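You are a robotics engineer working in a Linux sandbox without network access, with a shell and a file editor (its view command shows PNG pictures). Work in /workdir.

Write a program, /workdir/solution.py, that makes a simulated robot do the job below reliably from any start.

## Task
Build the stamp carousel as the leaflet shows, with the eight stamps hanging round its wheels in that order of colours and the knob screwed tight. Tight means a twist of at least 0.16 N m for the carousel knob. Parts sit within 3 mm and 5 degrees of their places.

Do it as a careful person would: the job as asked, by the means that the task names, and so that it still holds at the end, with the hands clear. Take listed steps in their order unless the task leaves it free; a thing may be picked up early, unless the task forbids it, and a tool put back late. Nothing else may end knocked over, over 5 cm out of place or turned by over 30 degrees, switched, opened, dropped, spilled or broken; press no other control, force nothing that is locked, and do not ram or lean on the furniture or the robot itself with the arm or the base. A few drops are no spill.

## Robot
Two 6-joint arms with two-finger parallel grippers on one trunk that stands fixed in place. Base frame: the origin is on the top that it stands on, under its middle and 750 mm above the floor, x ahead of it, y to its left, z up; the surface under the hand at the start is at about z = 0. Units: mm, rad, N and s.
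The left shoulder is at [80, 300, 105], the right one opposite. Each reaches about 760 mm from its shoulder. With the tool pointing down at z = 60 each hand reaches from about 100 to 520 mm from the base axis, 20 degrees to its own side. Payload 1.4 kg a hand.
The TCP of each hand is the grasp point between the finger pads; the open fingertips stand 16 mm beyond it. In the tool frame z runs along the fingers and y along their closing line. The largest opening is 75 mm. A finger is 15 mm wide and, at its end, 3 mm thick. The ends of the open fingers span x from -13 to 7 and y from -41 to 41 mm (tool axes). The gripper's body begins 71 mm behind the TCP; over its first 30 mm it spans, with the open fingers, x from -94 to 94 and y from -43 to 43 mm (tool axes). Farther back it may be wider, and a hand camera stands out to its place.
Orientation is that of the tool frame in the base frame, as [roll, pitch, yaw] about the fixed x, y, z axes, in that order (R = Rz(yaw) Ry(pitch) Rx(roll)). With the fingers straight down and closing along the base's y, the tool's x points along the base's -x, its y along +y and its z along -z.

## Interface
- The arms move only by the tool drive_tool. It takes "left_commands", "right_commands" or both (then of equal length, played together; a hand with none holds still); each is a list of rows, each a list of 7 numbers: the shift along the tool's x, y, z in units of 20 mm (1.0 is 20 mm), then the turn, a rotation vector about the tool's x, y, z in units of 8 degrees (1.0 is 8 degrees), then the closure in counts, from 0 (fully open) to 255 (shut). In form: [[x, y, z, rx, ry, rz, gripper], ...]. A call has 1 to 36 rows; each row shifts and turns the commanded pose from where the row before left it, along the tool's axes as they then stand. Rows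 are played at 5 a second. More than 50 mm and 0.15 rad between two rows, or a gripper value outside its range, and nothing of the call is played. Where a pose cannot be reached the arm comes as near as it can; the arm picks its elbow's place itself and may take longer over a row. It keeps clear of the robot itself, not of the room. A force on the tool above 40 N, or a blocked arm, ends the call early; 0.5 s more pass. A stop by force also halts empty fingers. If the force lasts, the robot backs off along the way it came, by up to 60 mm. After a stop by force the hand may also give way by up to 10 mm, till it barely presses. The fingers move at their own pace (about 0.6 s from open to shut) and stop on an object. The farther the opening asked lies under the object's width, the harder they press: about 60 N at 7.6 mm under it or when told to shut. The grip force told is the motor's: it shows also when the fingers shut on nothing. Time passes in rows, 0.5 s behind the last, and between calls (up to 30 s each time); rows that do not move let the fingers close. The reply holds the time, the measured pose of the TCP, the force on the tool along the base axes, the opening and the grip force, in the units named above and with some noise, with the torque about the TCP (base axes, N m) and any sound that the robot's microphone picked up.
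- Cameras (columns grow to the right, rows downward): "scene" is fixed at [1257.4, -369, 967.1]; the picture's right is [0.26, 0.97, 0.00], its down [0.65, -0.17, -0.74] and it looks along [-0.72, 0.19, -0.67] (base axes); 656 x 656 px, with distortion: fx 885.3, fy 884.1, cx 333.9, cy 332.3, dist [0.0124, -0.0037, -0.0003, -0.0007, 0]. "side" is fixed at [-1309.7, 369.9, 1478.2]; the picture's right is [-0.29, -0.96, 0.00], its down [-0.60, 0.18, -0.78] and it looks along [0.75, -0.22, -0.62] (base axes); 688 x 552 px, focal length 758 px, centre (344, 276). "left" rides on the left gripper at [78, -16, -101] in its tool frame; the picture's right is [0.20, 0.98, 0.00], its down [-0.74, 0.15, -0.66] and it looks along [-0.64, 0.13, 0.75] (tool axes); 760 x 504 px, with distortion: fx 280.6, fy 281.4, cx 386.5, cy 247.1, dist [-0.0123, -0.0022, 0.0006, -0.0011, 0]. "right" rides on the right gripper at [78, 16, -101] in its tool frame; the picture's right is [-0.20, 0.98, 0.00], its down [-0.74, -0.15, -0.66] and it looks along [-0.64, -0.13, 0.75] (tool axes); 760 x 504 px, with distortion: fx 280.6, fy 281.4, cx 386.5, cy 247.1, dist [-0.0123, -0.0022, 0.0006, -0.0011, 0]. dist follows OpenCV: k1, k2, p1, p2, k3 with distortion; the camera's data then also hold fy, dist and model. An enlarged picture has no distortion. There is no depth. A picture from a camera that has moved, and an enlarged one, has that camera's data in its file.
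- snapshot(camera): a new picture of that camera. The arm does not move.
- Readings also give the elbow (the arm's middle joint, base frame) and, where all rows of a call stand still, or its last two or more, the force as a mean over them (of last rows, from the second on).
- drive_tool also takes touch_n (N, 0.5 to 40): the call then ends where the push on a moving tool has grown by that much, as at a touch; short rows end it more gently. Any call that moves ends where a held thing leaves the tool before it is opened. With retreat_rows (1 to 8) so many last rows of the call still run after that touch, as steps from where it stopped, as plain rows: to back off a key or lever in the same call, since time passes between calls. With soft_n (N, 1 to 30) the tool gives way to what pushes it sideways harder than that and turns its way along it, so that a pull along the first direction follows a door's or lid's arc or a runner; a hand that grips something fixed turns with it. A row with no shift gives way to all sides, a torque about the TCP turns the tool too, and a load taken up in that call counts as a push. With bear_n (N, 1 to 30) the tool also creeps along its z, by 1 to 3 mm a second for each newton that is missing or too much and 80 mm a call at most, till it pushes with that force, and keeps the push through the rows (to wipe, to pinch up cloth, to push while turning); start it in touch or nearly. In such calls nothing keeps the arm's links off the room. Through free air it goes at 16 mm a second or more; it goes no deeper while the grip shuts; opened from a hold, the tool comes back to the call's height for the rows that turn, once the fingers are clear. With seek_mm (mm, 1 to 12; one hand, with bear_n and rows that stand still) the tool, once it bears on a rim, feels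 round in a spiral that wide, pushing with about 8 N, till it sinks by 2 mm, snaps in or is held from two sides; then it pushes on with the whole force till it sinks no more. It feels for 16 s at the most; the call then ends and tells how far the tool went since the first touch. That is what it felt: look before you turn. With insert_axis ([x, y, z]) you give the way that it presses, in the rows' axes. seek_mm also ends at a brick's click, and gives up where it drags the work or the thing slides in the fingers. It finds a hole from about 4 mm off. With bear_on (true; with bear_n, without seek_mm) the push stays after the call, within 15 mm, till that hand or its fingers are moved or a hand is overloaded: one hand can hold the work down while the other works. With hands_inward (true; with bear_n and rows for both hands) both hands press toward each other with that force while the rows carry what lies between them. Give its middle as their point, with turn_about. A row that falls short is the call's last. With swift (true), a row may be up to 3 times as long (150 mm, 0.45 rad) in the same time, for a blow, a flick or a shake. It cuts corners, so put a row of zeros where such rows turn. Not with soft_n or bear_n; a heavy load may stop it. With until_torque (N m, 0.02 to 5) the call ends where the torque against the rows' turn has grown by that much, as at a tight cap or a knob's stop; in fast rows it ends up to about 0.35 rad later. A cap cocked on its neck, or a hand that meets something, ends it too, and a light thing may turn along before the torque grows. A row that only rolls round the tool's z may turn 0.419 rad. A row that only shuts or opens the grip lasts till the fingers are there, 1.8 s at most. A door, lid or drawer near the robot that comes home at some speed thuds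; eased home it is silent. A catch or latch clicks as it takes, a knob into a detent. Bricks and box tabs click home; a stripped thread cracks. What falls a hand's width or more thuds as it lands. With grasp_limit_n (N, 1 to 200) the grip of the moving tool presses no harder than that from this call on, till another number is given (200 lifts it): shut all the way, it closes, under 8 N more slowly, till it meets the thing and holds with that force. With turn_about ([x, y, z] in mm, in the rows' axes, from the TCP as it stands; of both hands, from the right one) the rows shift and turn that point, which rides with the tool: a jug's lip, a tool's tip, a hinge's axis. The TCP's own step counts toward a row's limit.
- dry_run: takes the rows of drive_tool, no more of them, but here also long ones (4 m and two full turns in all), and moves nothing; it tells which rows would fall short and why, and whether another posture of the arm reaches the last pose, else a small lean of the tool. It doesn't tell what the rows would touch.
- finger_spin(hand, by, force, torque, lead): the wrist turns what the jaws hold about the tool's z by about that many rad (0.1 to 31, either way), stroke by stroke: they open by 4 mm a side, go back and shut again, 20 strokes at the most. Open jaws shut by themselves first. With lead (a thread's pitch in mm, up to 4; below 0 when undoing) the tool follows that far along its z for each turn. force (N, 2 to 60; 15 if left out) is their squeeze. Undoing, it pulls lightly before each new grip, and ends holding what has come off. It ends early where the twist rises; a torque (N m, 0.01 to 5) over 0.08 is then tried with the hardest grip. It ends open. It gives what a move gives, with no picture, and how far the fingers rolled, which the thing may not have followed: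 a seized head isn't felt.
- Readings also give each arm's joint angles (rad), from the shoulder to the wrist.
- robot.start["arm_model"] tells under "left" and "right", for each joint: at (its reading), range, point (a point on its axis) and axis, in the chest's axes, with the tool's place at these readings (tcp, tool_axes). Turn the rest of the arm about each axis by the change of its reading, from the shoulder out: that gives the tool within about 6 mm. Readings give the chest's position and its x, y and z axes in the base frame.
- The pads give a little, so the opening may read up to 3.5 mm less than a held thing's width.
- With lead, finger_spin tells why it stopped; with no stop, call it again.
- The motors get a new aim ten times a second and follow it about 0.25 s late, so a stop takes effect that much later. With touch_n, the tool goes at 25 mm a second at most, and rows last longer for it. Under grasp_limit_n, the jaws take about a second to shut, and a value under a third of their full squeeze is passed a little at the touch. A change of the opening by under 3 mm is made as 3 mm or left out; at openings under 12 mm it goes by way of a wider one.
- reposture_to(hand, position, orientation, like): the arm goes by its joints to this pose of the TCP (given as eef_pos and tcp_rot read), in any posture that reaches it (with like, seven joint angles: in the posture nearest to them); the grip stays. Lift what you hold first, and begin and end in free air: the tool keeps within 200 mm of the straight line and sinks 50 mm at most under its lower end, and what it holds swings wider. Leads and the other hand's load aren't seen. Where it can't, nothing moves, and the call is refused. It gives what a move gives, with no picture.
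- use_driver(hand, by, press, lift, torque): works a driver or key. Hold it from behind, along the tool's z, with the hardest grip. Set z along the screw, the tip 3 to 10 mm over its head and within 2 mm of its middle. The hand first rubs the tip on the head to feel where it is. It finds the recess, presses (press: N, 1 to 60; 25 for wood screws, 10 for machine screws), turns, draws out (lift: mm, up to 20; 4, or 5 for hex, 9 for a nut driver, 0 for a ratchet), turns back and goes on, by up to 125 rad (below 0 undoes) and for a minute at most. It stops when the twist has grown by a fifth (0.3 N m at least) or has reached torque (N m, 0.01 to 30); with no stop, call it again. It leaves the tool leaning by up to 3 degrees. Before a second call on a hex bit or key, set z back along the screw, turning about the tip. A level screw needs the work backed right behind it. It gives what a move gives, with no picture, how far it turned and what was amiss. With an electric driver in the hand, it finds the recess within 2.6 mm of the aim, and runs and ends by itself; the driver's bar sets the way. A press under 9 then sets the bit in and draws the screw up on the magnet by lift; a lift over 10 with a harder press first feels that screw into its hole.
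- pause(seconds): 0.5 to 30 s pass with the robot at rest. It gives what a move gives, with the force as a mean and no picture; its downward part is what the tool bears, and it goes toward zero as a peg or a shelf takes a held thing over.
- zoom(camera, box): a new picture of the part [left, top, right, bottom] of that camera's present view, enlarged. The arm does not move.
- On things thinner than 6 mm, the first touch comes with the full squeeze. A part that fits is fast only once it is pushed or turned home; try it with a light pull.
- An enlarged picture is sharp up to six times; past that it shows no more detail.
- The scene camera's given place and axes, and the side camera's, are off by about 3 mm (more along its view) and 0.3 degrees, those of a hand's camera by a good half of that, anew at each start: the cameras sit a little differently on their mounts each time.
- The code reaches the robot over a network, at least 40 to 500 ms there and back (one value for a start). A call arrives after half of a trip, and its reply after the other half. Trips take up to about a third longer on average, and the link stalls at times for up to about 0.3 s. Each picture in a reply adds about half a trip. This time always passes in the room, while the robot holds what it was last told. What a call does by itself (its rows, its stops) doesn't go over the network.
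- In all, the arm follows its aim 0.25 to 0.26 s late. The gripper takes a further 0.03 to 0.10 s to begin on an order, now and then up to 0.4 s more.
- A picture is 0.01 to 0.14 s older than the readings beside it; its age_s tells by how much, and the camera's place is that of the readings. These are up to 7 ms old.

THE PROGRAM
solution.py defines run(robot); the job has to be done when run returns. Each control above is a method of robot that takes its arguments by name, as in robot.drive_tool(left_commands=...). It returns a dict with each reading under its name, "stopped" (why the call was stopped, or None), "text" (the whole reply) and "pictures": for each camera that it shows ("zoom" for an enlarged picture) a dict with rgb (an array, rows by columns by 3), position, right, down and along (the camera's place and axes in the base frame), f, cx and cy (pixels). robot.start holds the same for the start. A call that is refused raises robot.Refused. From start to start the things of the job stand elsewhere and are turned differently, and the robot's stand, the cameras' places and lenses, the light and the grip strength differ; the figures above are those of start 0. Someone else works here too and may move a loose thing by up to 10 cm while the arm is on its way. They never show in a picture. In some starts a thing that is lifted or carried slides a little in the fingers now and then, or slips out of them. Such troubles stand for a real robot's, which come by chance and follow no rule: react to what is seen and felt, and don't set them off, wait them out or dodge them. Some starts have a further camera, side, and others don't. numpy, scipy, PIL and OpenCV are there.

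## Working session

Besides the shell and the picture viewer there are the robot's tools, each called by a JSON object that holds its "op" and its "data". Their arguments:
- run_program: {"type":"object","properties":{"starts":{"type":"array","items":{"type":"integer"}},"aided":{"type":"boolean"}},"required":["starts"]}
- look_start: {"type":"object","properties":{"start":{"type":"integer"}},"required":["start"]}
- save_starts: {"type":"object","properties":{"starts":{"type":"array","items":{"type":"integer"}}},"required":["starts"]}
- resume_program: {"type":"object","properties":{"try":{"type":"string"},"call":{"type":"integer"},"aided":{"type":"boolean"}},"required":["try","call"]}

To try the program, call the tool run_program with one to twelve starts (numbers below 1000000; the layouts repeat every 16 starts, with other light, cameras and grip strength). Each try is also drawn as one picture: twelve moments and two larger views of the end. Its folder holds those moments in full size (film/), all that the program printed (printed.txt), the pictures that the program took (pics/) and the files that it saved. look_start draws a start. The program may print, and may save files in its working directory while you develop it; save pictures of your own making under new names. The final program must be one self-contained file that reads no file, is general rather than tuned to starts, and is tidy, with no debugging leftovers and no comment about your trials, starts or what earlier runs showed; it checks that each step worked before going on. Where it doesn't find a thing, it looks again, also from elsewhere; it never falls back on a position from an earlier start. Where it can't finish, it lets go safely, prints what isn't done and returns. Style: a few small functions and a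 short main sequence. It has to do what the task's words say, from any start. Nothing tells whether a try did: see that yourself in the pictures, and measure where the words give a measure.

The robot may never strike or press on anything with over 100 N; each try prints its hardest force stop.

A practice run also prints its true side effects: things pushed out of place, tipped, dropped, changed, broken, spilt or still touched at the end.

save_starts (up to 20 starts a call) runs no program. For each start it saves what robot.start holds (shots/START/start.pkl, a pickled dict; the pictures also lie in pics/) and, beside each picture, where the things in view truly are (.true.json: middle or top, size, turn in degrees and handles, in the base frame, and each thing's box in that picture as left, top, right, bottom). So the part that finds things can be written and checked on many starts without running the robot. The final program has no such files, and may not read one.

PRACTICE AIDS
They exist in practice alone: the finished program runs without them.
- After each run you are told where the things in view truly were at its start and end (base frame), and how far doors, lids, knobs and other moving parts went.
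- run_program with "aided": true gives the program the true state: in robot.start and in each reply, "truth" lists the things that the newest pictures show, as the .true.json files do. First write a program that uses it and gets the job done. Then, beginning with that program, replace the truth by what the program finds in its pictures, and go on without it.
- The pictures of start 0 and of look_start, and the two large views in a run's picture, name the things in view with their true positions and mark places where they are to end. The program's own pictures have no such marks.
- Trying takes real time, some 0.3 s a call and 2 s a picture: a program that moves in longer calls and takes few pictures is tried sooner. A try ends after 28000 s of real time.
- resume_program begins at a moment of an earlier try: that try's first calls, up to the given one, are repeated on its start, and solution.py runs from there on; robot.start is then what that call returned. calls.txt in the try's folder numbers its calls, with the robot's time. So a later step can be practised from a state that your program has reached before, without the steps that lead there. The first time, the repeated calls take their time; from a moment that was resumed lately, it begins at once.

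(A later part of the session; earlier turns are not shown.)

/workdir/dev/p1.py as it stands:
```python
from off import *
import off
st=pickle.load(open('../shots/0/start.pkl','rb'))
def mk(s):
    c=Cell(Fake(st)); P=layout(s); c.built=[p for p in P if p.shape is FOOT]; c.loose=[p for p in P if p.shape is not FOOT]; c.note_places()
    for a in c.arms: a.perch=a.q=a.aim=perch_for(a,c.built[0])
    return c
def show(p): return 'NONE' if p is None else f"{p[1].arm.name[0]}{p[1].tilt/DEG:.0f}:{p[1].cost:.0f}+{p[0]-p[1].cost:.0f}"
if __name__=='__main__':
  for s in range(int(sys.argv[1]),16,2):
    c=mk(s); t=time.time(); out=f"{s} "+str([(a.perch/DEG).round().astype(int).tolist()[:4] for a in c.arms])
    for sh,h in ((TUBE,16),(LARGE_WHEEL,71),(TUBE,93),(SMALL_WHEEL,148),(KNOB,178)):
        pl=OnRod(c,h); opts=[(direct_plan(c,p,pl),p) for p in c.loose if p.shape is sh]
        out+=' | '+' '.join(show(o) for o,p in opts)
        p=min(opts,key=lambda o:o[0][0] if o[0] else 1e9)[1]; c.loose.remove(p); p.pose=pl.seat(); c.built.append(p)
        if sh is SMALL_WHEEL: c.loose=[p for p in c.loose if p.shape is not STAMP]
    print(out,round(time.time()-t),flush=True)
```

```bash
cd /workdir; cat src/70_see.py src/80_act.py
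```

```text
# ---------------------------------------------------------------- looking about

SURVEY = np.array([[-71, -31, 107, 80, 16, 95], [2, -35, 103, 82, 0, 76], [5, -31, 106, 81, -12, -49],
                   [30, -10, 100, 83, -12, -50], [52, -14, 121, 76, 62, -74], [22, -41, 127, 74, 53, -109]]) * DEG


def travel(cell, arm, goal, without=()):
    if goal is None:
        raise Trouble("a place is out of reach")
    arm.swing(*Space(cell, arm, without).route(goal, max(arm.gap, arm.opening), arm.held))


def first_sight(cell):
    """Sightings of the foot from wherever it first shows."""
    for turn in (0, -25, 25):
        found = []
        for arm in cell.arms:
            goal = mirrored(HOME + [turn * DEG, 0, 0, 0, 0, 0], arm.side)
            arm.swing(np.r_[arm.aim[0], goal[1:]], goal)
            view = arm.view(arm.zoom([0, 0, *arm.size]))
            if foot := find_foot(view):
                found.append((foot.score, sighting(arm, view, foot)))
                draw(view, [foot], "first sight")  # DEBUG
        score, seen = max(found, key=lambda f: f[0], default=(0, None))
        debug("first sight", [f[0] for f in found])  # DEBUG
        if score > 0.7:
            return [seen]
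    raise Trouble("the foot is not to be seen")


def get_bearings(cell):
    """Finds the foot, and calibrates both arms on it."""
    sightings = first_sight(cell)
    cell.built = [Part(FOOT, frame(p=calibrate(cell.arms, sightings)), FOOT.name)]
    cell.note_places()
    for arm in sorted(cell.arms, key=lambda a: a is not sightings[0][0]):
        for aside, back in ((0, 200), (-35, 150), (35, 150), (0, 100)):
            foot = cell.built[0]
            q = vantage(arm, foot.at(0), bearing(foot.at(0) - shoulder_axis(arm.side)) + aside * DEG, back)
            if q is None or Space(cell, arm).room(q, OPEN) < 20:
                continue
            travel(cell, arm, q)
            known = any(seen[0] is arm for seen in sightings)
            view = arm.look(foot.box(20)) if known else arm.view(arm.zoom([0, 0, *arm.size]))
            seen = fit_foot(view, foot) if known else find_foot(view)
            draw(view, [seen], "bearings")  # DEBUG
            if seen and seen.score > 0.65:
                sightings.append(sighting(arm, view, seen))
                foot.pose = frame(p=calibrate(cell.arms, sightings))
        arm.perch = perch_for(arm, cell.built[0])
        travel(cell, arm, arm.perch)
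    return sightings


def panoramas(cell):
    """(arm, view, posture) from each survey posture; these are turned a little differently each time."""
    taken, turn = [], next(cell.survey_turns)
    for arm in cell.arms:
        for q in SURVEY + [turn, 0, 0, 0, 0, 0]:
            if Space(cell, arm).room(mirrored(q, arm.side), OPEN, arm.held) > 15:
                travel(cell, arm, mirrored(q, arm.side))
                taken.append((arm, arm.panorama(), arm.q))
        travel(cell, arm, arm.perch)
    return taken


def recalibrate(cell, taken, sightings):
    """Adds the panoramas' sightings of the bare foot to the calibration, and moves their cameras to match."""
    foot = cell.built[0]
    for arm, view, q in taken:
        if view.sees(foot.at(np.array([[0], [100]]))).all() and (seen := fit_foot(view, foot)).score > 0.7:
            sightings.append((arm, q, sighting(arm, view, seen)[2]))
    foot.pose = frame(p=calibrate(cell.arms, sightings))
    for arm, view, q in taken:
        view.pose = arm.pose(q) @ arm.mount


def survey(cell, sightings=None):
    """Finds the parts that are neither on the carousel nor in a hand; looks again while some are missing or doubtful."""
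    placed_already = cell.built + [arm.held for arm in cell.arms if arm.held]
    names = [name for name in COLOURS if name not in [p.name for p in placed_already]]
    counts = {shape: count - sum(p.shape is shape for p in placed_already)
              for shape, count in ((LARGE_WHEEL, 1), (SMALL_WHEEL, 1), (STAMP, 8), (TUBE, 2), (KNOB, 1))}
    taken = []
    for again in range(3):
        taken = taken[-2 * len(SURVEY):] + panoramas(cell)
        if sightings and not again:
            recalibrate(cell, taken, sightings)
        views = [copy(view) for _, view, _ in taken]
        for view in views:
            view.cover(np.vstack([p.cylinders() for p in cell.built]))
        cell.loose = [part for shape, count in counts.items() for part in find_parts(views, shape, count)]
        if sum(part.score > 0.7 for part in cell.loose) == sum(counts.values()):
            break
    if stamps := [p for p in cell.loose if p.shape is STAMP]:
        name_stamps(stamps, names)
    cell.note_places()
    for p in cell.loose: debug("found", p.name or p.shape.height, p.middle(), p.pose[:3, 2], p.score)  # DEBUG
    for view in views: draw(view, cell.loose, "survey")  # DEBUG


def spot(cell, arm, part, reach):
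    """Looks at a part that is to be taken, and updates its pose and those of its neighbours."""
    view = arm.look(part.box(15 + 4 * reach), 5)
    near = [p for p in cell.built + cell.loose if p is not part and norm(p.middle() - part.middle()) < 170]
    on_table = part in cell.loose
    neighbours = [p for p in near if on_table and p in cell.loose]

    def fitted(guess):
        fitting = Fit([guess, *near])
        together = fitting.free([guess, *neighbours], part.middle(), spread([reach] * 3 + [0.002 * reach] * 2 + [0]))
        fitting.search(together, view)
        for p in together.parts:
            doubt = rest_doubt(p, 0.6 * reach) if on_table else play_in(arm.other, reach)
            fitting.search(fitting.free([p], p.middle(), doubt), view)
        fitting.align([view])
        return fitting.share([guess]), fitting

    either_way = reach > 5 and on_table and (part.shape is KNOB or part.shape is STAMP and part.lying())
    shares = [fitted(guess) for guess in ([part, part.flipped()] if either_way else [part])]
    share, fitting = max(shares, key=lambda pair: pair[0])
    seen = fitting.placed(fitting.parts[0])
    draw(view, [fitting.placed(p) for p in fitting.parts], "spot")  # DEBUG
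    debug("spot", arm.name, np.array([s[0] for s in shares]), seen.middle() - part.middle(), "in hand", apply(inv(arm.pose()), seen.middle()), np.array([fitting.share([p]) for p in near]))  # DEBUG
    if share < 0.45:
        raise Trouble("a part is not where it was")
    part.pose = seen.pose
    for p in neighbours:
        p.pose = fitting.placed(p).pose


def play_in(arm, reach):
    """How far a part may have slid in the fingers."""
    return spread(np.array([1, 0.5, 1, 0.01, 0.04, 0.015]) * reach, arm.pose()[:3, :3])


def look_at_load(cell, arm, reach=2.0):
    """Finds how the held part sits in the fingers."""
    view = arm.look(arm.load()[0].box(15))
    seen = fit(view, arm.load()[0], play_in(arm, reach), centre=arm.pose()[:3, 3])
    draw(view, [seen], "load")  # DEBUG
    debug("load", arm.name, seen.score, apply(inv(arm.pose()), seen.middle()) - arm.held.middle(), rotvec((seen.pose @ inv(arm.load()[0].pose))[:3, :3]) @ arm.pose()[:3, :3] / DEG)  # DEBUG
    if seen.score > 0.45:
        arm.held = seen.moved(inv(arm.pose()))
    return seen.score


def wheel_groups(cell):
    """Each wheel on the carousel with the stamps that hang on it."""
    return [[wheel] + [p for p in cell.built if p.shape is STAMP and abs(p.at(46)[2] - wheel.at(DISC)[2]) < 25]
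            for wheel in cell.built if wheel.shape.slots]


def move_all(parts, motion):
    for part in parts:
        part.pose = motion @ part.pose


def measure(cell, arm, focus, reach=1.5, checked=()):
    """Finds the carousel and the held part as the arm sees them, with the other arm's camera as a second eye.

    Returns each of the parts to be checked as it is seen by itself.
    """
    foot, load = cell.built[0], arm.load()
    points = np.vstack([*(p.box(10) for p in cell.built[1:] + load), foot.at(ROD_TOP + 10), foot.box(5)[::2]])
    own, second = arm.look(points), arm.other.look(points)
    fitting = Fit(cell.built + load)
    fitting.search(fitting.free(cell.built, focus, spread(np.array([1, 1, 1, 0.003, 0.003, 0]) * reach)), own)
    fitting.search(fitting.free(cell.built + load, focus, spread([4, 4, 4, 0.012, 0.012, 0.012]), second), second)
    for group in wheel_groups(cell):
        fitting.search(fitting.free(group, foot.at(0), spread([0, 0, 0, 0, 0, 0.02 * reach], foot.pose[:3, :3])), own, second)
    if load:
        fitting.search(fitting.free(load, arm.pose()[:3, 3], play_in(arm, 0.4 * reach + 0.6)), own, second)
    fitting.align([own, second])
    if fitting.share(cell.built, second) < 0.4:
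        fitting.align([own])
    for view in (own, second): draw(view, [fitting.placed(p, view) for p in fitting.parts], "measure")  # DEBUG
    debug("measure", arm.name, np.array([fitting.share(ps, v) for ps in (cell.built, load) for v in (own, second)]), *(np.r_[f.x[:3], f.x[3:] / DEG].round(1) if norm(f.doubt[:3]) > 1e-4 else f.x[5:] / DEG for f in fitting.freedoms))  # DEBUG
    debug("   truth", near_foot(arm.robot.last))  # DEBUG
    if fitting.share(cell.built) < 0.5:
        raise Trouble("the carousel is not where it was")
    if load and fitting.share(load) < 0.4:
        raise Trouble("the part in the fingers is not to be made out")
    if load:
        arm.held = fitting.placed(load[0]).moved(inv(arm.pose()))
    poses = [fitting.placed(part).pose for part in cell.built]
    for part in checked:
        fitting.free([part], part.middle(), spread([1.5, 1.5, 2, 0.03, 0.03, 0]))
    if checked:
        fitting.align([own, second])
    seen = [replace(fitting.placed(part), score=fitting.share([part])) for part in checked]
    for part, pose in zip(cell.built, poses):
        part.pose = pose
    for p, s in zip(checked, seen): debug("   CHECK", p.name, fitting.share([p], own), fitting.share([p], second), s.middle() - p.middle(), rotvec((s.pose @ inv(p.pose))[:3, :3]) / DEG)  # DEBUG
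    return seen


def misplaced(cell, arm, parts):
    """Those of the carousel's parts that are not seen in their places."""
    seen = measure(cell, arm, cell.built[-1].middle(), 2.5, parts)
    return [part for part, found in zip(parts, seen) if found.score < 0.45 or norm(found.middle() - part.middle()) > 2.5]


def straighten(cell):
    """Stands the model of the carousel upright on the table again, where the last look had it."""
    foot = cell.built[0]
    move_all(cell.built, frame(rot(bearing(foot.pose[:, 0]) * Z), foot.at(90) * [1, 1, 0]) @ inv(foot.pose))


def match(views, parts):
    """How well the outlines of these parts lie on the views' edges."""
    edges = [[np.vstack(e) for e in zip(*(view.outline(part, parts, 5) for part in parts))] for view in views]
    return sum(view.scores(*e, np.zeros((1, 1, 3)), 3)[0] for view, e in zip(views, edges) if len(e[0]))


def find_carousel(cell):
    """Finds the carousel again from the perches, though it may have been pushed aside and its wheels turned."""
    foot = cell.built[0]
    views = [arm.look(foot.box(130)) for arm in cell.arms]
    ways = np.array(list(product(range(-120, 121, 4), range(-120, 121, 4), [0])))
    fits = 0
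    for view in views:
        points, tangents = (np.vstack(e) for e in zip(*(view.outline(part, cell.built, 5) for part in cell.built)))
        fits += maximum_filter(view.scores(points, tangents, ways[:, None], 3).reshape(61, 61), 2) if len(points) else 0
    move_all(cell.built, frame(p=ways[np.argmax(fits)]))
    for group in wheel_groups(cell):
        angles = np.arange(-180, 180, 4) * DEG / (1 if 1 < len(group) <= group[0].shape.slots else group[0].shape.slots)
        turns = [twist(np.r_[0, 0, 0, angle * Z], foot.at(0)) for angle in angles]
        move_all(group, max(turns, key=lambda turn: match(views, [part.moved(turn) for part in group])))
    debug("carousel", ways[np.argmax(fits)], np.max(fits))  # DEBUG
    measure(cell, min(cell.arms, key=lambda arm: norm(foot.at(0) - shoulder_axis(arm.side))), foot.at(90), 4)
    straighten(cell)
    cell.note_places()
    for arm in cell.arms:
        arm.perch = perch_for(arm, foot)
        travel(cell, arm, arm.perch)
# ---------------------------------------------------------------- handling the parts

SQUEEZE = 25


def draw_near(cell, grasp, part):
    """Brings the open hand to where its approach begins, and looks."""
    arm = grasp.arm
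    arm.opening = grasp.opening()
    travel(cell, arm, arm.joints(backed(grasp.pose(part), STAND_OFF)))
    spot(cell, arm, part, 6)


def take(cell, grasp, part):
    """Brings the fingers round the part, looking on the way, and shuts them."""
    arm = grasp.arm
    arm.glide(backed(grasp.pose(part), 60))
    with arm.way_out(arm.goal, opening=grasp.opening()):
        arm.creep(backed(grasp.pose(part), 32), step=14, tolerance=3)
        spot(cell, arm, part, 2.5)
        arm.creep(grasp.pose(part), step=6, tolerance=1)
        spot(cell, arm, part, 1.5)
        if norm((grasp.pose(part) - arm.pose())[:3, 3]) > 1.6:
            arm.creep(grasp.pose(part), tolerance=1)
        arm.grip(0, SQUEEZE)
        debug("gripped", arm.name, arm.gap, grasp.width(), arm.reply[arm.name + "_gripper_force"], "off", apply(inv(arm.pose()), grasp.pose(part)[:3, 3]))  # DEBUG
        if not -5 < arm.gap - grasp.width() < 2.5:
            raise Trouble("the fingers did not shut on the part")
    held = part.moved(inv(arm.pose()))
    arm.held, arm.grasp = held.moved(frame(p=-held.at(grasp.hold[0])[1] * Y)), grasp


def can_take(cell, grasp, part):
    """Whether the robot's own check lets the arm go to the part and lift it."""
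    arm, pose = grasp.arm, grasp.pose(part)
    stops = [arm.joints(p, -0.02) for p in (backed(pose, STAND_OFF), backed(pose, -3), lift_poses(pose, part)[-1])]
    return all(q is not None for q in stops) and arm.can_pass(Space(cell, arm).route(stops[0], grasp.opening()) + stops[1:])


def pick(cell, grasp, part):
    """Lifts the part, unless it turns out on the way that this grasp won't do; tells which."""
    arm, other = grasp.arm, grasp.arm.other
    if min(gap_between(arm.balls(arm.joints(pose), OPEN), other.balls(other.q, OPEN)) for pose, _, _ in grasp.stops(part)) < 70:
        travel(cell, other, other.away)
    if not can_take(cell, grasp, part):
        return False
    axis = part.pose[:3, 2]
    draw_near(cell, grasp, part)
    if (axis @ part.pose[:3, 2] < 0.9 or pick_cost(Space(cell, arm, [part]), grasp, part) > grasp.cost + 20
            or not can_take(cell, grasp, part)):
        return False
    take(cell, grasp, part)
    cell.loose.remove(part)
    cell.taken.append(part)
    for pose, step in zip(lift_poses(arm.goal, part), (4, 7, 15)):
        arm.glide(pose, step=step)
    look_at_load(cell, arm)
    return True


def post_watch(cell, arm):
    """Brings the other arm back to its perch."""
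    if abs(arm.other.aim - arm.other.perch).max() > 0.01:
        travel(cell, arm, arm.perch)
        travel(cell, arm.other, arm.other.perch)


def let_go(arm, spare=10):
    arm.grip(arm.grasp.width() + spare)
    part, arm.held = arm.load()[0], None
    return part


def hand_over(cell, giver, place):
    """Passes the held part to the other arm, which takes it the way it has to be fitted."""
    travel(cell, giver, giver.perch)
    plan = handover_plan(cell, giver.grasp, giver.load()[0], place)
    if not plan:
        raise Trouble("no way to hand the part over")
    _, shown, taking = plan
    travel(cell, giver, giver.joints(giver.grasp.pose(shown)))
    look_at_load(cell, giver)
    part = giver.load()[0]
    draw_near(cell, taking, part)
    take(cell, taking, part)
    let_go(giver)
    giver.glide(backed(giver.goal, 60))
    taking.arm.glide(backed(taking.arm.goal, 30))
    travel(cell, giver, giver.perch)
    look_at_load(cell, taking.arm)
    return taking.arm


def turn_at(arm, place):
    """How the held part is best turned at its place."""
    if not (plan := place.plan(arm.grasp, arm.held)):
        raise Trouble("the part's place is out of reach")
    return plan[1]


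def thread(cell, arm, place):
    """Puts the held part over the rod's threaded end, from where it slides down by itself."""
    turn = turn_at(arm, place)

    def over(height):
        return spun(place.at(ROD_TOP + height), turn) @ inv(arm.held.pose)

    travel(cell, arm, arm.joints(over(25)))
    with arm.way_out(over(25)):
        for look in range(14):
            measure(cell, arm, place.at(ROD_TOP)[:3, 3], 1.5 if look else 4)
            *aside, height = apply(inv(place.at(ROD_TOP)), arm.load()[0].at(0))
            debug("over the rod", np.array([*aside, height]), (inv(place.at(0)) @ arm.load()[0].pose)[:2, 2] / DEG)  # DEBUG
            if height < -5 and norm(aside) < 2.5:
                held, part = arm.held, let_go(arm, 4)
                arm.grip(0)
                if arm.gap < arm.grasp.width() - 5:
                    break
                debug("STUCK on the rod", arm.gap)  # DEBUG
                arm.held = held
                arm.glide(over(0))
            elif height < 8 and norm(aside) < (min(1.1 + 0.15 * look, 1.8) if height > -2 else 2.5):
                arm.creep(over(-8), step=3, tolerance=9, gain=np.array([0.8, 0.8, 0.3]))
            else:
                arm.creep(over(4), step=5, tolerance=0.7)
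        else:
            raise Trouble("the part does not go over the rod")
    arm.grip(arm.grasp.opening())
    return replace(part, pose=spun(place.seat(), bearing((inv(place.seat()) @ part.pose)[:, 0])))


def hang(cell, arm, place):
    """Slides the held stamp into its slot and lowers it into the seat."""
    turn = turn_at(arm, place)

    def at(out, up):
        return spun(place.at(out, up), turn) @ inv(arm.held.pose)

    travel(cell, arm, arm.joints(at(50, 15)))
    with arm.way_out(at(50, 13)):
        for out, reach in ((29, 4), (19, 1.5)):
            measure(cell, arm, place.at(0, 46)[:3, 3], reach)
            debug("before the slot", apply(inv(place.seat()), arm.load()[0].at(40)) - 40 * Z)  # DEBUG
            arm.creep(at(out, 8), step=5, tolerance=0.8)
        arm.creep(at(10, 8), step=4, tolerance=9)
        for _ in range(3):
            arm.creep(at(0, 7), step=3.5, tolerance=1.5, gain=0.5)
            measure(cell, arm, place.at(0, 46)[:3, 3])
            out, aside, _ = apply(inv(place.seat()), arm.load()[0].at(40))
            debug("in the slot", out, aside, _ - 40, arm.miss())  # DEBUG
            if -3.5 < out < 1.5 and abs(aside) < 3:
                break
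        else:
            raise Trouble("the stamp did not go into its slot")
        arm.creep(at(0, 2), step=3, tolerance=2, gain=0.5)
    return replace(let_go(arm), pose=place.seat())


def put_down(cell, arm):
    """Puts the held part back as it was, or stands it where a stamp was taken from, and lets go."""
    space, options, last = Space(cell, arm), [], cell.taken[-1]
    rests = [(frame(p=[*p.middle()[:2], p.floor()]), p.floor()) for p in cell.taken if p.shape in (STAMP, last.shape)]
    for (rest, floor), turn in product([(last.pose, last.floor()), *rests], np.arange(0, 360, 20) * DEG):
        pose = spun(rest, turn) @ inv(arm.held.pose)
        stops = [(shifted(pose, 30 * Z), arm.gap, arm.held), *((backed(pose, way), arm.grasp.opening(), None) for way in (0, 50))]
        options.append((space.cost(stops, floor), pose))
    if not (best := cheapest(options)):
        raise Trouble("no place to put the part down")
    travel(cell, arm, arm.joints(shifted(best[1], 30 * Z)))
    arm.creep(shifted(best[1], -3 * Z), tolerance=9, gain=np.array([0.8, 0.8, 0.3]))
    cell.loose.append(let_go(arm))
    arm.glide(backed(arm.goal, 50))
    travel(cell, arm, arm.perch)


def fetch(cell, places):
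    """Picks up the handiest of the loose parts that have a place under their name; returns the arm that holds it."""
    cell.refused = []
    for _ in range(12):
        wanted = [part for part in cell.loose if part.name in places]
        plan = cheapest((*plan, part) for part in wanted if (plan := plan_for(cell, part, places[part.name])))
        if not plan:
            raise Trouble(f"{', '.join(places)}: not to be {'reached' if wanted else 'seen'}")
        _, grasp, part = plan
        debug("plan", part.name, plan[0], grasp.arm.name, grasp.hold, grasp.tilt / DEG)  # DEBUG
        if pick(cell, grasp, part):
            post_watch(cell, grasp.arm)
            return grasp.arm
        debug("REFUSED")  # DEBUG
        cell.refused.append(grasp.pose(part))
        travel(cell, grasp.arm, grasp.arm.perch)
        post_watch(cell, grasp.arm)
    raise Trouble("no grasp suits the part")
```

```bash
cd /workdir; cat src/85_knob.py; cat dev/p2.py; cat dev/off.py; cd dev; time python3 p2.py 10 12 2>&1 | tail -40
```

```text
# ---------------------------------------------------------------- the knob

KNOB_CAUGHT, KNOB_SEATED = 178.7, 172.5     # its heights when the thread has just taken it, and when it is home
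TIGHT = 0.25                                # N m; with a margin for the torque reading


def catch_thread(cell, arm, place):
    """Sets the knob on the rod and turns it with a light push, each time a little aside, till it sinks onto the thread."""
    turn = turn_at(arm, place)

    def over(height, twirl, aside=0):
        return shifted(spun(place.at(ROD_TOP + height), turn + twirl * place.twirl), aside) @ inv(arm.held.pose)

    def sunk(reach=1.5):
        measure(cell, arm, place.at(ROD_TOP)[:3, 3], reach)
        debug("over the thread", apply(inv(place.at(ROD_TOP)), arm.load()[0].at(0)), (inv(place.at(0)) @ arm.load()[0].pose)[:2, 2] / DEG, arm.reply[arm.name + "_ft_force"])  # DEBUG
        *aside, height = apply(inv(place.seat()), arm.load()[0].at(0))
        return height < 1 and norm(aside) < 2

    travel(cell, arm, arm.joints(over(25, 0)))
    with arm.way_out(over(25, 0)):
        sunk(4)
        for attempt in range(10):
            aside = 0.4 * np.sqrt(attempt) * level(2.4 * attempt)
            arm.creep(over(5, 0), step=8, tolerance=3)
            for height in (4, 2):
                arm.creep(over(height, 1, aside), tolerance=0.6)
                sunk()
            for step, twirl in enumerate(np.linspace(0.9, -1, 12), 1):
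                arm.glide(over(KNOB_CAUGHT - ROD_TOP, twirl, aside), np.array([0.8, 0.8, 0.2]))
                if step % 3 == 0 and sunk():
                    return replace(let_go(arm), pose=place.seat())
        raise Trouble("the knob does not take the thread")


def widest_stroke(cell, knob):
    """The grasps, 10 degrees apart, along the widest clockwise stroke that an arm can make round the knob."""
    strokes = []
    for arm, tilt in product(cell.arms, np.arange(25, 51, 5) * DEG):
        space = Space(cell, arm, [knob, cell.built[0]], (arm.other.perch, OPEN))
        facing = bearing(knob.at(0) - shoulder_axis(arm.side)) - bearing(knob.pose[:, 0])
        grasps = [Grasp(arm, KNOB.holds[0], tilt, facing - turn) for turn in np.arange(-90, 91, 10) * DEG]
        for free, run in groupby(grasps, lambda g: space.cost([(g.pose(knob), g.opening(), None)]) < 25):
            run = list(run)
            if free and np.isfinite(space.cost([(backed(run[len(run) // 2].pose(knob), 50), OPEN, None)])):
                strokes.append(run)
    if not strokes:
        raise Trouble("the knob is out of reach")
    return max(strokes, key=lambda run: len(run) - 8 * run[0].tilt)


def wind(arm, knob, grasps, gain=0.6):
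    """Takes the hand round the knob through the grasps, pressing down a little; yields the torque against each step."""
    for grasp in grasps:
        arm.glide(shifted(grasp.pose(knob), -Z), np.array([gain, gain, 0.3]))
        yield arm.reply[arm.name + "_ft_torque"][2]


def knob_height(cell, arm, knob):
    """Looks how far down the rod the knob has got."""
    rod = OnRod(cell, 0)
    height = apply(inv(rod.seat()), measure(cell, arm, knob.middle(), 1.5, [knob])[0].at(0))[2]
    knob.pose = rod.at(height)
    return height


def turn_home(cell, stroke, knob):
    """Makes strokes till two in a row meet the twist that is asked for; squeezes harder where the fingers only slip."""
    arm, squeeze, tight, heights = stroke[0].arm, SQUEEZE, 0, []
    friction = list(wind(arm, knob, stroke[1:]))
    for count in range(500 // len(stroke)):
        list(wind(arm, knob, stroke[-3::-4]))
        arm.creep(stroke[0].pose(knob), tolerance=1)
        if count % 3 == 0 or tight:
            heights.append(knob_height(cell, arm, knob))
            debug("knob height", count, heights[-1], squeeze, tight)  # DEBUG
            if tight and heights[-1] > KNOB_SEATED + 2.5:
                raise Trouble("the knob is stiff before it is home")
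            if tight == 2:
                return
            if len(heights) > 2 and heights[-1] > heights[-3] - 0.5:
                squeeze = min(squeeze + 10, 55)
        arm.grip(0, squeeze)
        twists = (torque - idle for torque, idle in zip(wind(arm, knob, stroke[1:]), friction))
        twists = (debug("     twist", t) or t for t in twists)  # DEBUG
        tight = tight + 1 if any(t >= TIGHT for t in twists) else 0
        arm.grip(stroke[0].opening())
    raise Trouble("the knob does not get tight")


def screw_down(cell):
    """Brings the open fingers round the knob, turns it home and takes the hand away."""
    knob, = cell.fitted(KNOB.name)
    stroke = widest_stroke(cell, knob)
    arm, middle = stroke[0].arm, len(stroke) // 2
    debug("stroke", arm.name, stroke[0].tilt / DEG, len(stroke))  # DEBUG
    arm.opening = stroke[0].opening()
    travel(cell, arm, arm.joints(backed(stroke[middle].pose(knob), 50)))
    measure(cell, arm, knob.middle(), 4)
    exits = stroke[middle].pose(knob), arm.goal
    with arm.way_out(*exits, opening=arm.opening):
        arm.creep(stroke[middle].pose(knob), step=10, tolerance=1.5)
        list(wind(arm, knob, stroke[middle::-3] + stroke[:1]))
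        turn_home(cell, stroke, knob)
    list(wind(arm, knob, stroke[:middle:2] + [stroke[middle]]))
    arm.glide(backed(arm.goal, 50))
    travel(cell, arm, arm.perch)
    straighten(cell)
from p1 import *
for s in map(int,sys.argv[1:]):
    c=mk(s); t=time.time(); out=f"{s}"
    for base, wheel, names in ((18, LARGE_WHEEL, ("red", "blue", "green", "yellow", "black")), (95, SMALL_WHEEL, ("orange", "white", "purple")),(172,KNOB,())):
        def do(jobs):
            global out
            plan = cheapest((*plan, part, place) for part, place in jobs if (plan := plan_for(c, part, place)))
            if not plan: out+=' NONE'+str([(p.name,p.middle()[:2].round().tolist()) for p,_ in jobs]); plan=(0,None,*jobs[0])
            else: out+=f" {plan[2].name[:3]}{'' if plan[1].hold==plan[2].shape.holds[0] else '*%d'%plan[1].hold[0]}:"+show(plan)
            _,g,p,pl=plan; c.loose.remove(p); p.pose=pl.seat(); c.built.append(p)
        for shape, height in ((TUBE, base), (wheel, base + 55)) if names else ((KNOB,172),):
            do([(p, OnRod(c, height)) for p in c.loose if p.shape is shape])
        if names:
            slots = slots_for(c, c.built[-1], names)
            for _ in names: do([(p, slots[p.name]) for p in c.loose if p.name in slots])
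    print(out,round(time.time()-t),flush=True)
import sys,glob,json,os
os.environ['OMP_NUM_THREADS']=os.environ['OPENBLAS_NUM_THREADS']='1'
for f in sorted(glob.glob('/workdir/src/*.py')): exec(compile(open(f).read(),f,'exec'))
cv2.setNumThreads(1)
NAMES=dict(void='black',draft='yellow',checked='green',shipped='blue',urgent='red',export='purple',received='white',filed='orange')
def true_parts(things):
    out=[]
    for t in things:
        n=t['name']; sh={'carousel foot':FOOT,'spacer tube':TUBE,'large stamp wheel':LARGE_WHEEL,'small stamp wheel':SMALL_WHEEL,'carousel knob':KNOB}.get(n,STAMP if n.endswith('stamp') else None)
        if sh is None: continue
        R=rot((t['yaw']-90*bool(sh.slots))*DEG*Z)@rot(-t['tilt']*DEG*X)
        out.append(Part(sh,frame(R,t['centre']-R[:,2]*sh.height/2),NAMES.get(n.split()[0],sh.name)))
    return out
def layout(s):
    th={}
    for f in glob.glob(f'/workdir/shots/{s%16}/pics/*.true.json'):
        for t in json.load(open(f))['things']: th[(t['name'],tuple(t['centre']))]=t
    return true_parts(th.values())
class Fake:
    def __init__(s,st): s.start=st
    def drive_tool(s,**k): return s.start
    def zoom(s,camera,box): return {'pictures':{'zoom':s.start['pictures'][camera]}}
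def load(run):
    st,log=pickle.load(open(run+'/log.pkl','rb'))
    for e in log: e['pic']['rgb']=cv2.imdecode(e['pic']['rgb'],1)
    arms={n:Arm(Fake(st),n) for n in SIDES}
    arms['left'].other,arms['right'].other=arms['right'],arms['left']
    return arms,log
def view_of(arms,e):
    for a,q in zip(arms.values(),e['qs']): a.q=q
    a=arms[e['arm']]; return a.view(e['pic'])
def sheet(ims,cols,w,out='/tmp/m.jpg'):
    ims=[cv2.resize(i,(w,int(i.shape[0]*w/i.shape[1])),interpolation=cv2.INTER_AREA) for i in ims]; h=max(i.shape[0] for i in ims)
    S=np.zeros((h*-(-len(ims)//cols),w*cols,3),np.uint8)
    for k,i in enumerate(ims): S[k//cols*h:k//cols*h+i.shape[0],k%cols*w:k%cols*w+w]=i
    cv2.imwrite(out,S,[1,88])
def debug(*a,**k): pass
def calibrated(run):
    arms,log=load(run); obs=pickle.load(open('/workdir/dev/feet2.pkl','rb'))[run]
    place=calibrate(list(arms.values()),[(arms[n],qs[n=='right'],p) for n,qs,p,s in obs if s>.7])
    P=layout(int(run.split('start')[1])); F=[p for p in P if p.shape is FOOT][0]
    d=place-F.pose[:3,3]
    return [view_of(arms,e) for e in log if e['tag']=='survey'],[p.moved(frame(p=d)) for p in P]
RUNS=[r[:-8] for r in sorted(glob.glob('../runs/01[12]*/log.pkl'))]
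def crop(v,p,parts=(),size=150,w=60):
    im=draw(v,list(parts)); u=v.px(p.middle()); r=w*v.f/v.depth(p.middle()); k=size/2/r
    return cv2.warpAffine(im,np.array([[-k,0,size/2+k*u[0]],[0,-k,size/2+k*u[1]]]),(size,size))
class Replay:
    """Hands out the saved zoom pictures of a run from a call on."""
    def __init__(s,run,call):
        s.last={}; zs=[int(l.split()[0]) for l in open(run+'/calls.txt') if l.strip().endswith('zoom')]
        fs=sorted(glob.glob(run+'/pics/*_zoom.png'),key=lambda f:int(os.path.basename(f).split('_')[0]))
        s.files=[f[:-4] for z,f in zip(zs[-len(fs):],fs) if z>=call]
    def zoom(s,camera,box):
        f=s.files.pop(0)
        p=json.load(open(f+'.json')); p['rgb']=cv2.imread(f+'.png')[...,::-1].copy(); return {'pictures':{'zoom':p}}
def state_calls(run):
    return {l.split()[2]:int(l.split()[4]) for l in open(run+'/debug.txt') if l.startswith('=== state')}
10 tub:l35:6+7 lar:l30:7+7 gre:l50:6+10 red:r50:6+11 yel:l30:7+11 bla:l30:6+13 NONE[('blue', [135.0, 317.0])] tub:l35:8+7 sma:l30:6+7 pur:r50:6+10 whi:l50:6+10 ora:l30:7+11 kno:l40:7+18 95
12 tub:r30:8+8 lar:l30:7+7 yel:l30:7+10 bla:r50:6+10 red:r40:7+12 blu:r50:6+12 gre*28:r-60:12+41 tub:r50:6+8 sma:r30:6+7 whi:l50:6+10 ora:r50:6+10 pur:l50:6+11 kno:r40:8+17 113
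real	3m28.456s
user	3m25.699s
sys	0m0.088s
```

```bash
cd /workdir; cat dev/p1.py; cat src/30_shapes.py; ls shots/10/pics
```

```text
from off import *
import off
st=pickle.load(open('../shots/0/start.pkl','rb'))
def mk(s):
    c=Cell(Fake(st)); P=layout(s); c.built=[p for p in P if p.shape is FOOT]; c.loose=[p for p in P if p.shape is not FOOT]; c.note_places()
    for a in c.arms: a.perch=a.q=a.aim=perch_for(a,c.built[0])
    return c
def show(p): return 'NONE' if p is None else f"{p[1].arm.name[0]}{p[1].tilt/DEG:.0f}:{p[1].cost:.0f}+{p[0]-p[1].cost:.0f}"
if __name__=='__main__':
  for s in range(int(sys.argv[1]),16,2):
    c=mk(s); t=time.time(); out=f"{s} "+str([(a.perch/DEG).round().astype(int).tolist()[:4] for a in c.arms])
    for sh,h in ((TUBE,16),(LARGE_WHEEL,71),(TUBE,93),(SMALL_WHEEL,148),(KNOB,178)):
        pl=OnRod(c,h); opts=[(direct_plan(c,p,pl),p) for p in c.loose if p.shape is sh]
        out+=' | '+' '.join(show(o) for o,p in opts)
        p=min(opts,key=lambda o:o[0][0] if o[0] else 1e9)[1]; c.loose.remove(p); p.pose=pl.seat(); c.built.append(p)
        if sh is SMALL_WHEEL: c.loose=[p for p in c.loose if p.shape is not STAMP]
    print(out,round(time.time()-t),flush=True)
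# ---------------------------------------------------------------- the parts

class Shape:
    """A solid of revolution about z, given by its profile [radius, height] from the bottom up."""

    def __init__(self, name, profile, solids, holds=(), rings=(), rests=(), slots=0):
        self.name, self.profile = name, np.array(profile, float)
        self.solids = solids        # cylinders (radius, bottom, top) that enclose it
        self.holds = holds          # (height, width, place on the pads): the first to fit it, the others to hand it over
        self.rings = rings          # further circles that show: bores and changes of colour
        self.radius, self.height = self.profile.max(0)
        self.rests = [(0, self.height / 2), *rests]     # (tilt, height of its middle) at rest
        self.slots = slots
        self.sketches = {}

    def hides(self, points, eye):
        """Which points the shape hides from the eye, both in its own frame."""
        far = norm(points, axis=1).max(initial=0) + self.radius
        samples = points[:, None] + unit(eye - points)[:, None] * np.geomspace(0.5, far, 40)[:, None]
        heights = self.profile[:, 1] + 1e-4 * np.arange(len(self.profile))
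        walls = [np.interp(samples[..., 2] + d, heights, self.profile[:, 0], left=0, right=0) for d in (-0.05, 0.05)]
        return (norm(samples[..., :2], axis=2) + 0.06 < np.minimum(*walls)).any(1)

    def contour(self, eye, step, with_slots=True):
        """Points and tangents of the edges seen from the eye."""
        corners = np.vstack([[0, 0], self.profile, [0, self.height]])
        walls, azimuth, distance = np.diff(corners, axis=0), bearing(eye), norm(eye[:2])
        with_slots = with_slots and self.slots
        edges = [self.slotted_rim(step)] if with_slots else []
        for i, (r, h) in enumerate([*self.profile, *self.rings]):
            a = np.linspace(0, 2 * np.pi, int(np.clip(2 * np.pi * r / step, 8, 120)), endpoint=False)
            if i < len(self.profile):
                facing = [dh * (distance * np.cos(a) - r) > dr * (eye[2] - h) for dr, dh in walls[i:i + 2]]
                a = a[facing[0] != facing[1]]
            if with_slots and r == self.radius:
                a = a[(abs(np.sin((a + azimuth) * self.slots / 2)) * 2 * r / self.slots > 11) & (h == 0)]
            c, s = np.cos(a + azimuth), np.sin(a + azimuth)
            edges.append((np.c_[r * c, r * s, h + 0 * a], np.c_[-s, c, 0 * a]))
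        for (r, h), (dr, dh) in zip(corners, walls):
            cosine = (r + dr / dh * (eye[2] - h)) / (distance + 1e-6) if dh > 0 else 2
            if abs(cosine) < 1:
                n = int(np.clip(np.hypot(dr, dh) / step, 1, 60))
                for out in (level(azimuth + np.arccos(cosine)), level(azimuth - np.arccos(cosine))):
                    wall = out * dr + dh * Z
                    edges.append((out * r + h * Z + (np.arange(n)[:, None] + 0.5) / n * wall, np.tile(unit(wall), (n, 1))))
        points, tangents = (np.vstack(e) for e in zip(*edges))
        seen = ~self.hides(points, eye)
        return points[seen], tangents[seen]

    def slotted_rim(self, step):
        R = self.radius
        half = np.r_[R - 18 + 6.5 * np.exp(1j * np.linspace(np.pi, 0.93, 8)), R - 8 + 5.2j,
                     R * np.exp(1j * np.linspace(np.arcsin(10.25 / R), np.pi / self.slots, 14))]
        length = np.r_[0, np.cumsum(abs(np.diff(half)) * np.where(np.arange(len(half) - 1) < 9, 1.8, 1))]
        u = np.arange(0.5, length[-1], max(step, 1.5))
        p = np.interp(u, length, half)
        t = np.interp(u + 0.01, length, half) - p
        turns = np.exp(2j * np.pi * np.arange(self.slots) / self.slots)[:, None]
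        p, t = ((np.r_[w, w.conj()] * turns).ravel() for w in (p, t / abs(t)))
        return np.c_[p.real, p.imag, np.full(len(p), DISC)], np.c_[t.real, t.imag, np.zeros(len(t))]

    def sketch(self, eye):
        """A coarse contour about the shape's middle, kept for each angle of view."""
        polar = round(np.arccos(eye[2] / norm(eye)) / 0.07)
        if polar not in self.sketches:
            middle = self.height / 2 * Z
            points, tangents = self.contour(middle + rot(0.07 * polar * Y) @ (350 * Z), 3 + self.radius / 12, False)
            self.sketches[polar] = points - middle, tangents
        turn = rot(bearing(eye) * Z).T
        return [v @ turn for v in self.sketches[polar]]


def wheel_shape(name, radius, slots):
    return Shape(name, [(radius, 0), (radius, DISC), (12, DISC), (12, 22)], [(radius, 0, DISC), (12, DISC, 22)],
                 [(17, 24, PAD)], rings=[(12, DISC), (4.3, 22)], slots=slots)


PAD, PAD_CORNER = (0, 0, 8), (3, 0, 12)
DISC = 4
ROD_TOP = 182
FOOT = Shape("foot", [(60, 0), (60, 10), (4, 16), (4, 171), (2.8, 172), (2.8, 180.5), (2, ROD_TOP)],
             [(60, 0, 16), (4, 16, ROD_TOP)], rings=[(4, 16)])
TUBE = Shape("tube", [(9, 0), (9, 55)], [(9, 0, 55)], [(45, 18, PAD), (10, 18, (0, 0, 11))],
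             rings=[(4.3, 0), (4.3, 55)], rests=[(90 * DEG, 9)])
LARGE_WHEEL, SMALL_WHEEL = wheel_shape("large wheel", 70, 5), wheel_shape("small wheel", 56, 3)
STAMP = Shape("stamp", [(13, 0), (13, 2.2), (15, 2.2), (15, 15.2), (4.5, 19.3), (4.5, 44.7), (12, 51.7), (12, 64), (6.9, 69)],
              [(15, 0, 17), (4.5, 17, 48), (12, 48, 69)], [(59, 24, PAD), (9, 30, PAD), (28, 9, (0, 0, 11))],
              rings=[(4.5, 44.7)], rests=[(93.5 * DEG, 13.8)])
KNOB = Shape("knob", [(7.8, 0), (7.8, 8.2), (14, 8.2), (14, 20.3), (8.5, 24)], [(7.8, 0, 8.2), (14, 8.2, 24)],
             [(16, 28, PAD), (2.5, 15.6, PAD_CORNER)], rests=[(180 * DEG, 12), (90 * DEG, 14)])
COLOURS = {"black": (0.39, 0.4, 0.36), "blue": (0.49, 0.81, 1.41), "green": (0.49, 1.4, 0.73), "orange": (1.89, 0.97, 0.31),
           "purple": (0.98, 0.68, 1.32), "red": (1.77, 0.52, 0.41), "white": (1.9, 1.83, 1.69), "yellow": (1.79, 1.46, 0.25)}


@dataclass(eq=False)
class Part:
    shape: Shape
    pose: np.ndarray
    name: str = ""
    colour: np.ndarray = None
    score: float = 0

    def at(self, height):
        return self.pose[:3, 3] + height * self.pose[:3, 2]

    def middle(self):
        return self.at(self.shape.height / 2)

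    def upright(self):
        return self.pose[2, 2] > 0.9

    def lying(self):
        return abs(self.pose[2, 2]) < 0.7

    def floor(self):
        """The height of what it rests on."""
        return self.middle()[2] - min(self.shape.rests, key=lambda rest: abs(np.cos(rest[0]) - self.pose[2, 2]))[1]

    def cylinders(self):
        return [cylinder(self.pose, *solid) for solid in self.shape.solids]

    def balls(self):
        """Balls that roughly fill it."""
        rows = []
        for radius, bottom, top in self.shape.solids:
            if radius > 20:
                rows += [[*(radius - 5) * level(a)[:2], top / 2, 5] for a in np.arange(24) * np.pi / 12]
            else:
                rows += [[0, 0, h, radius] for h in np.linspace(bottom + radius / 2, top - radius / 2, 4)]
        return placed(self.pose, np.array(rows))

    def hides(self, points, eye):
        """Which points lie behind its cylinders."""
        local = apply(inv(self.pose), points)
        ray = apply(inv(self.pose), eye) - local
        nearest = -(local[:, :2] * ray[:, :2]).sum(1) / (ray[:, :2] ** 2).sum(1)
        behind = np.zeros(len(points), bool)
        for radius, *ends in self.shape.solids:
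            enter, leave = np.sort([(h - local[:, 2]) / (ray[:, 2] + 1e-9) for h in ends], axis=0).clip(0.004, 1)
            t = nearest.clip(enter, leave)[:, None]
            behind |= (leave > enter) & (norm((local + t * ray)[:, :2], axis=1) < radius)
        return behind

    def spine(self):
        return self.at(np.linspace(0, self.shape.height, 7)[:, None])

    def moved(self, motion):
        return Part(self.shape, motion @ self.pose, self.name, self.colour, self.score)

    def turned(self, angle):
        return Part(self.shape, spun(self.pose, angle), self.name, self.colour, self.score)

    def flipped(self):
        return self.moved(twist(np.r_[0, 0, 0, np.pi * (Z if self.lying() else X)], self.middle()))

    def box(self, margin):
        """The corners of a box round it."""
        r = self.shape.radius + margin
        return apply(self.pose, list(product((-r, r), (-r, r), (-margin, self.shape.height + margin))))
000_left.json
000_left.png
000_left.true.json
000_right.json
000_right.png
000_right.true.json
000_scene.json
000_scene.png
000_scene.true.json
000_side.json
000_side.png
000_side.true.json
```

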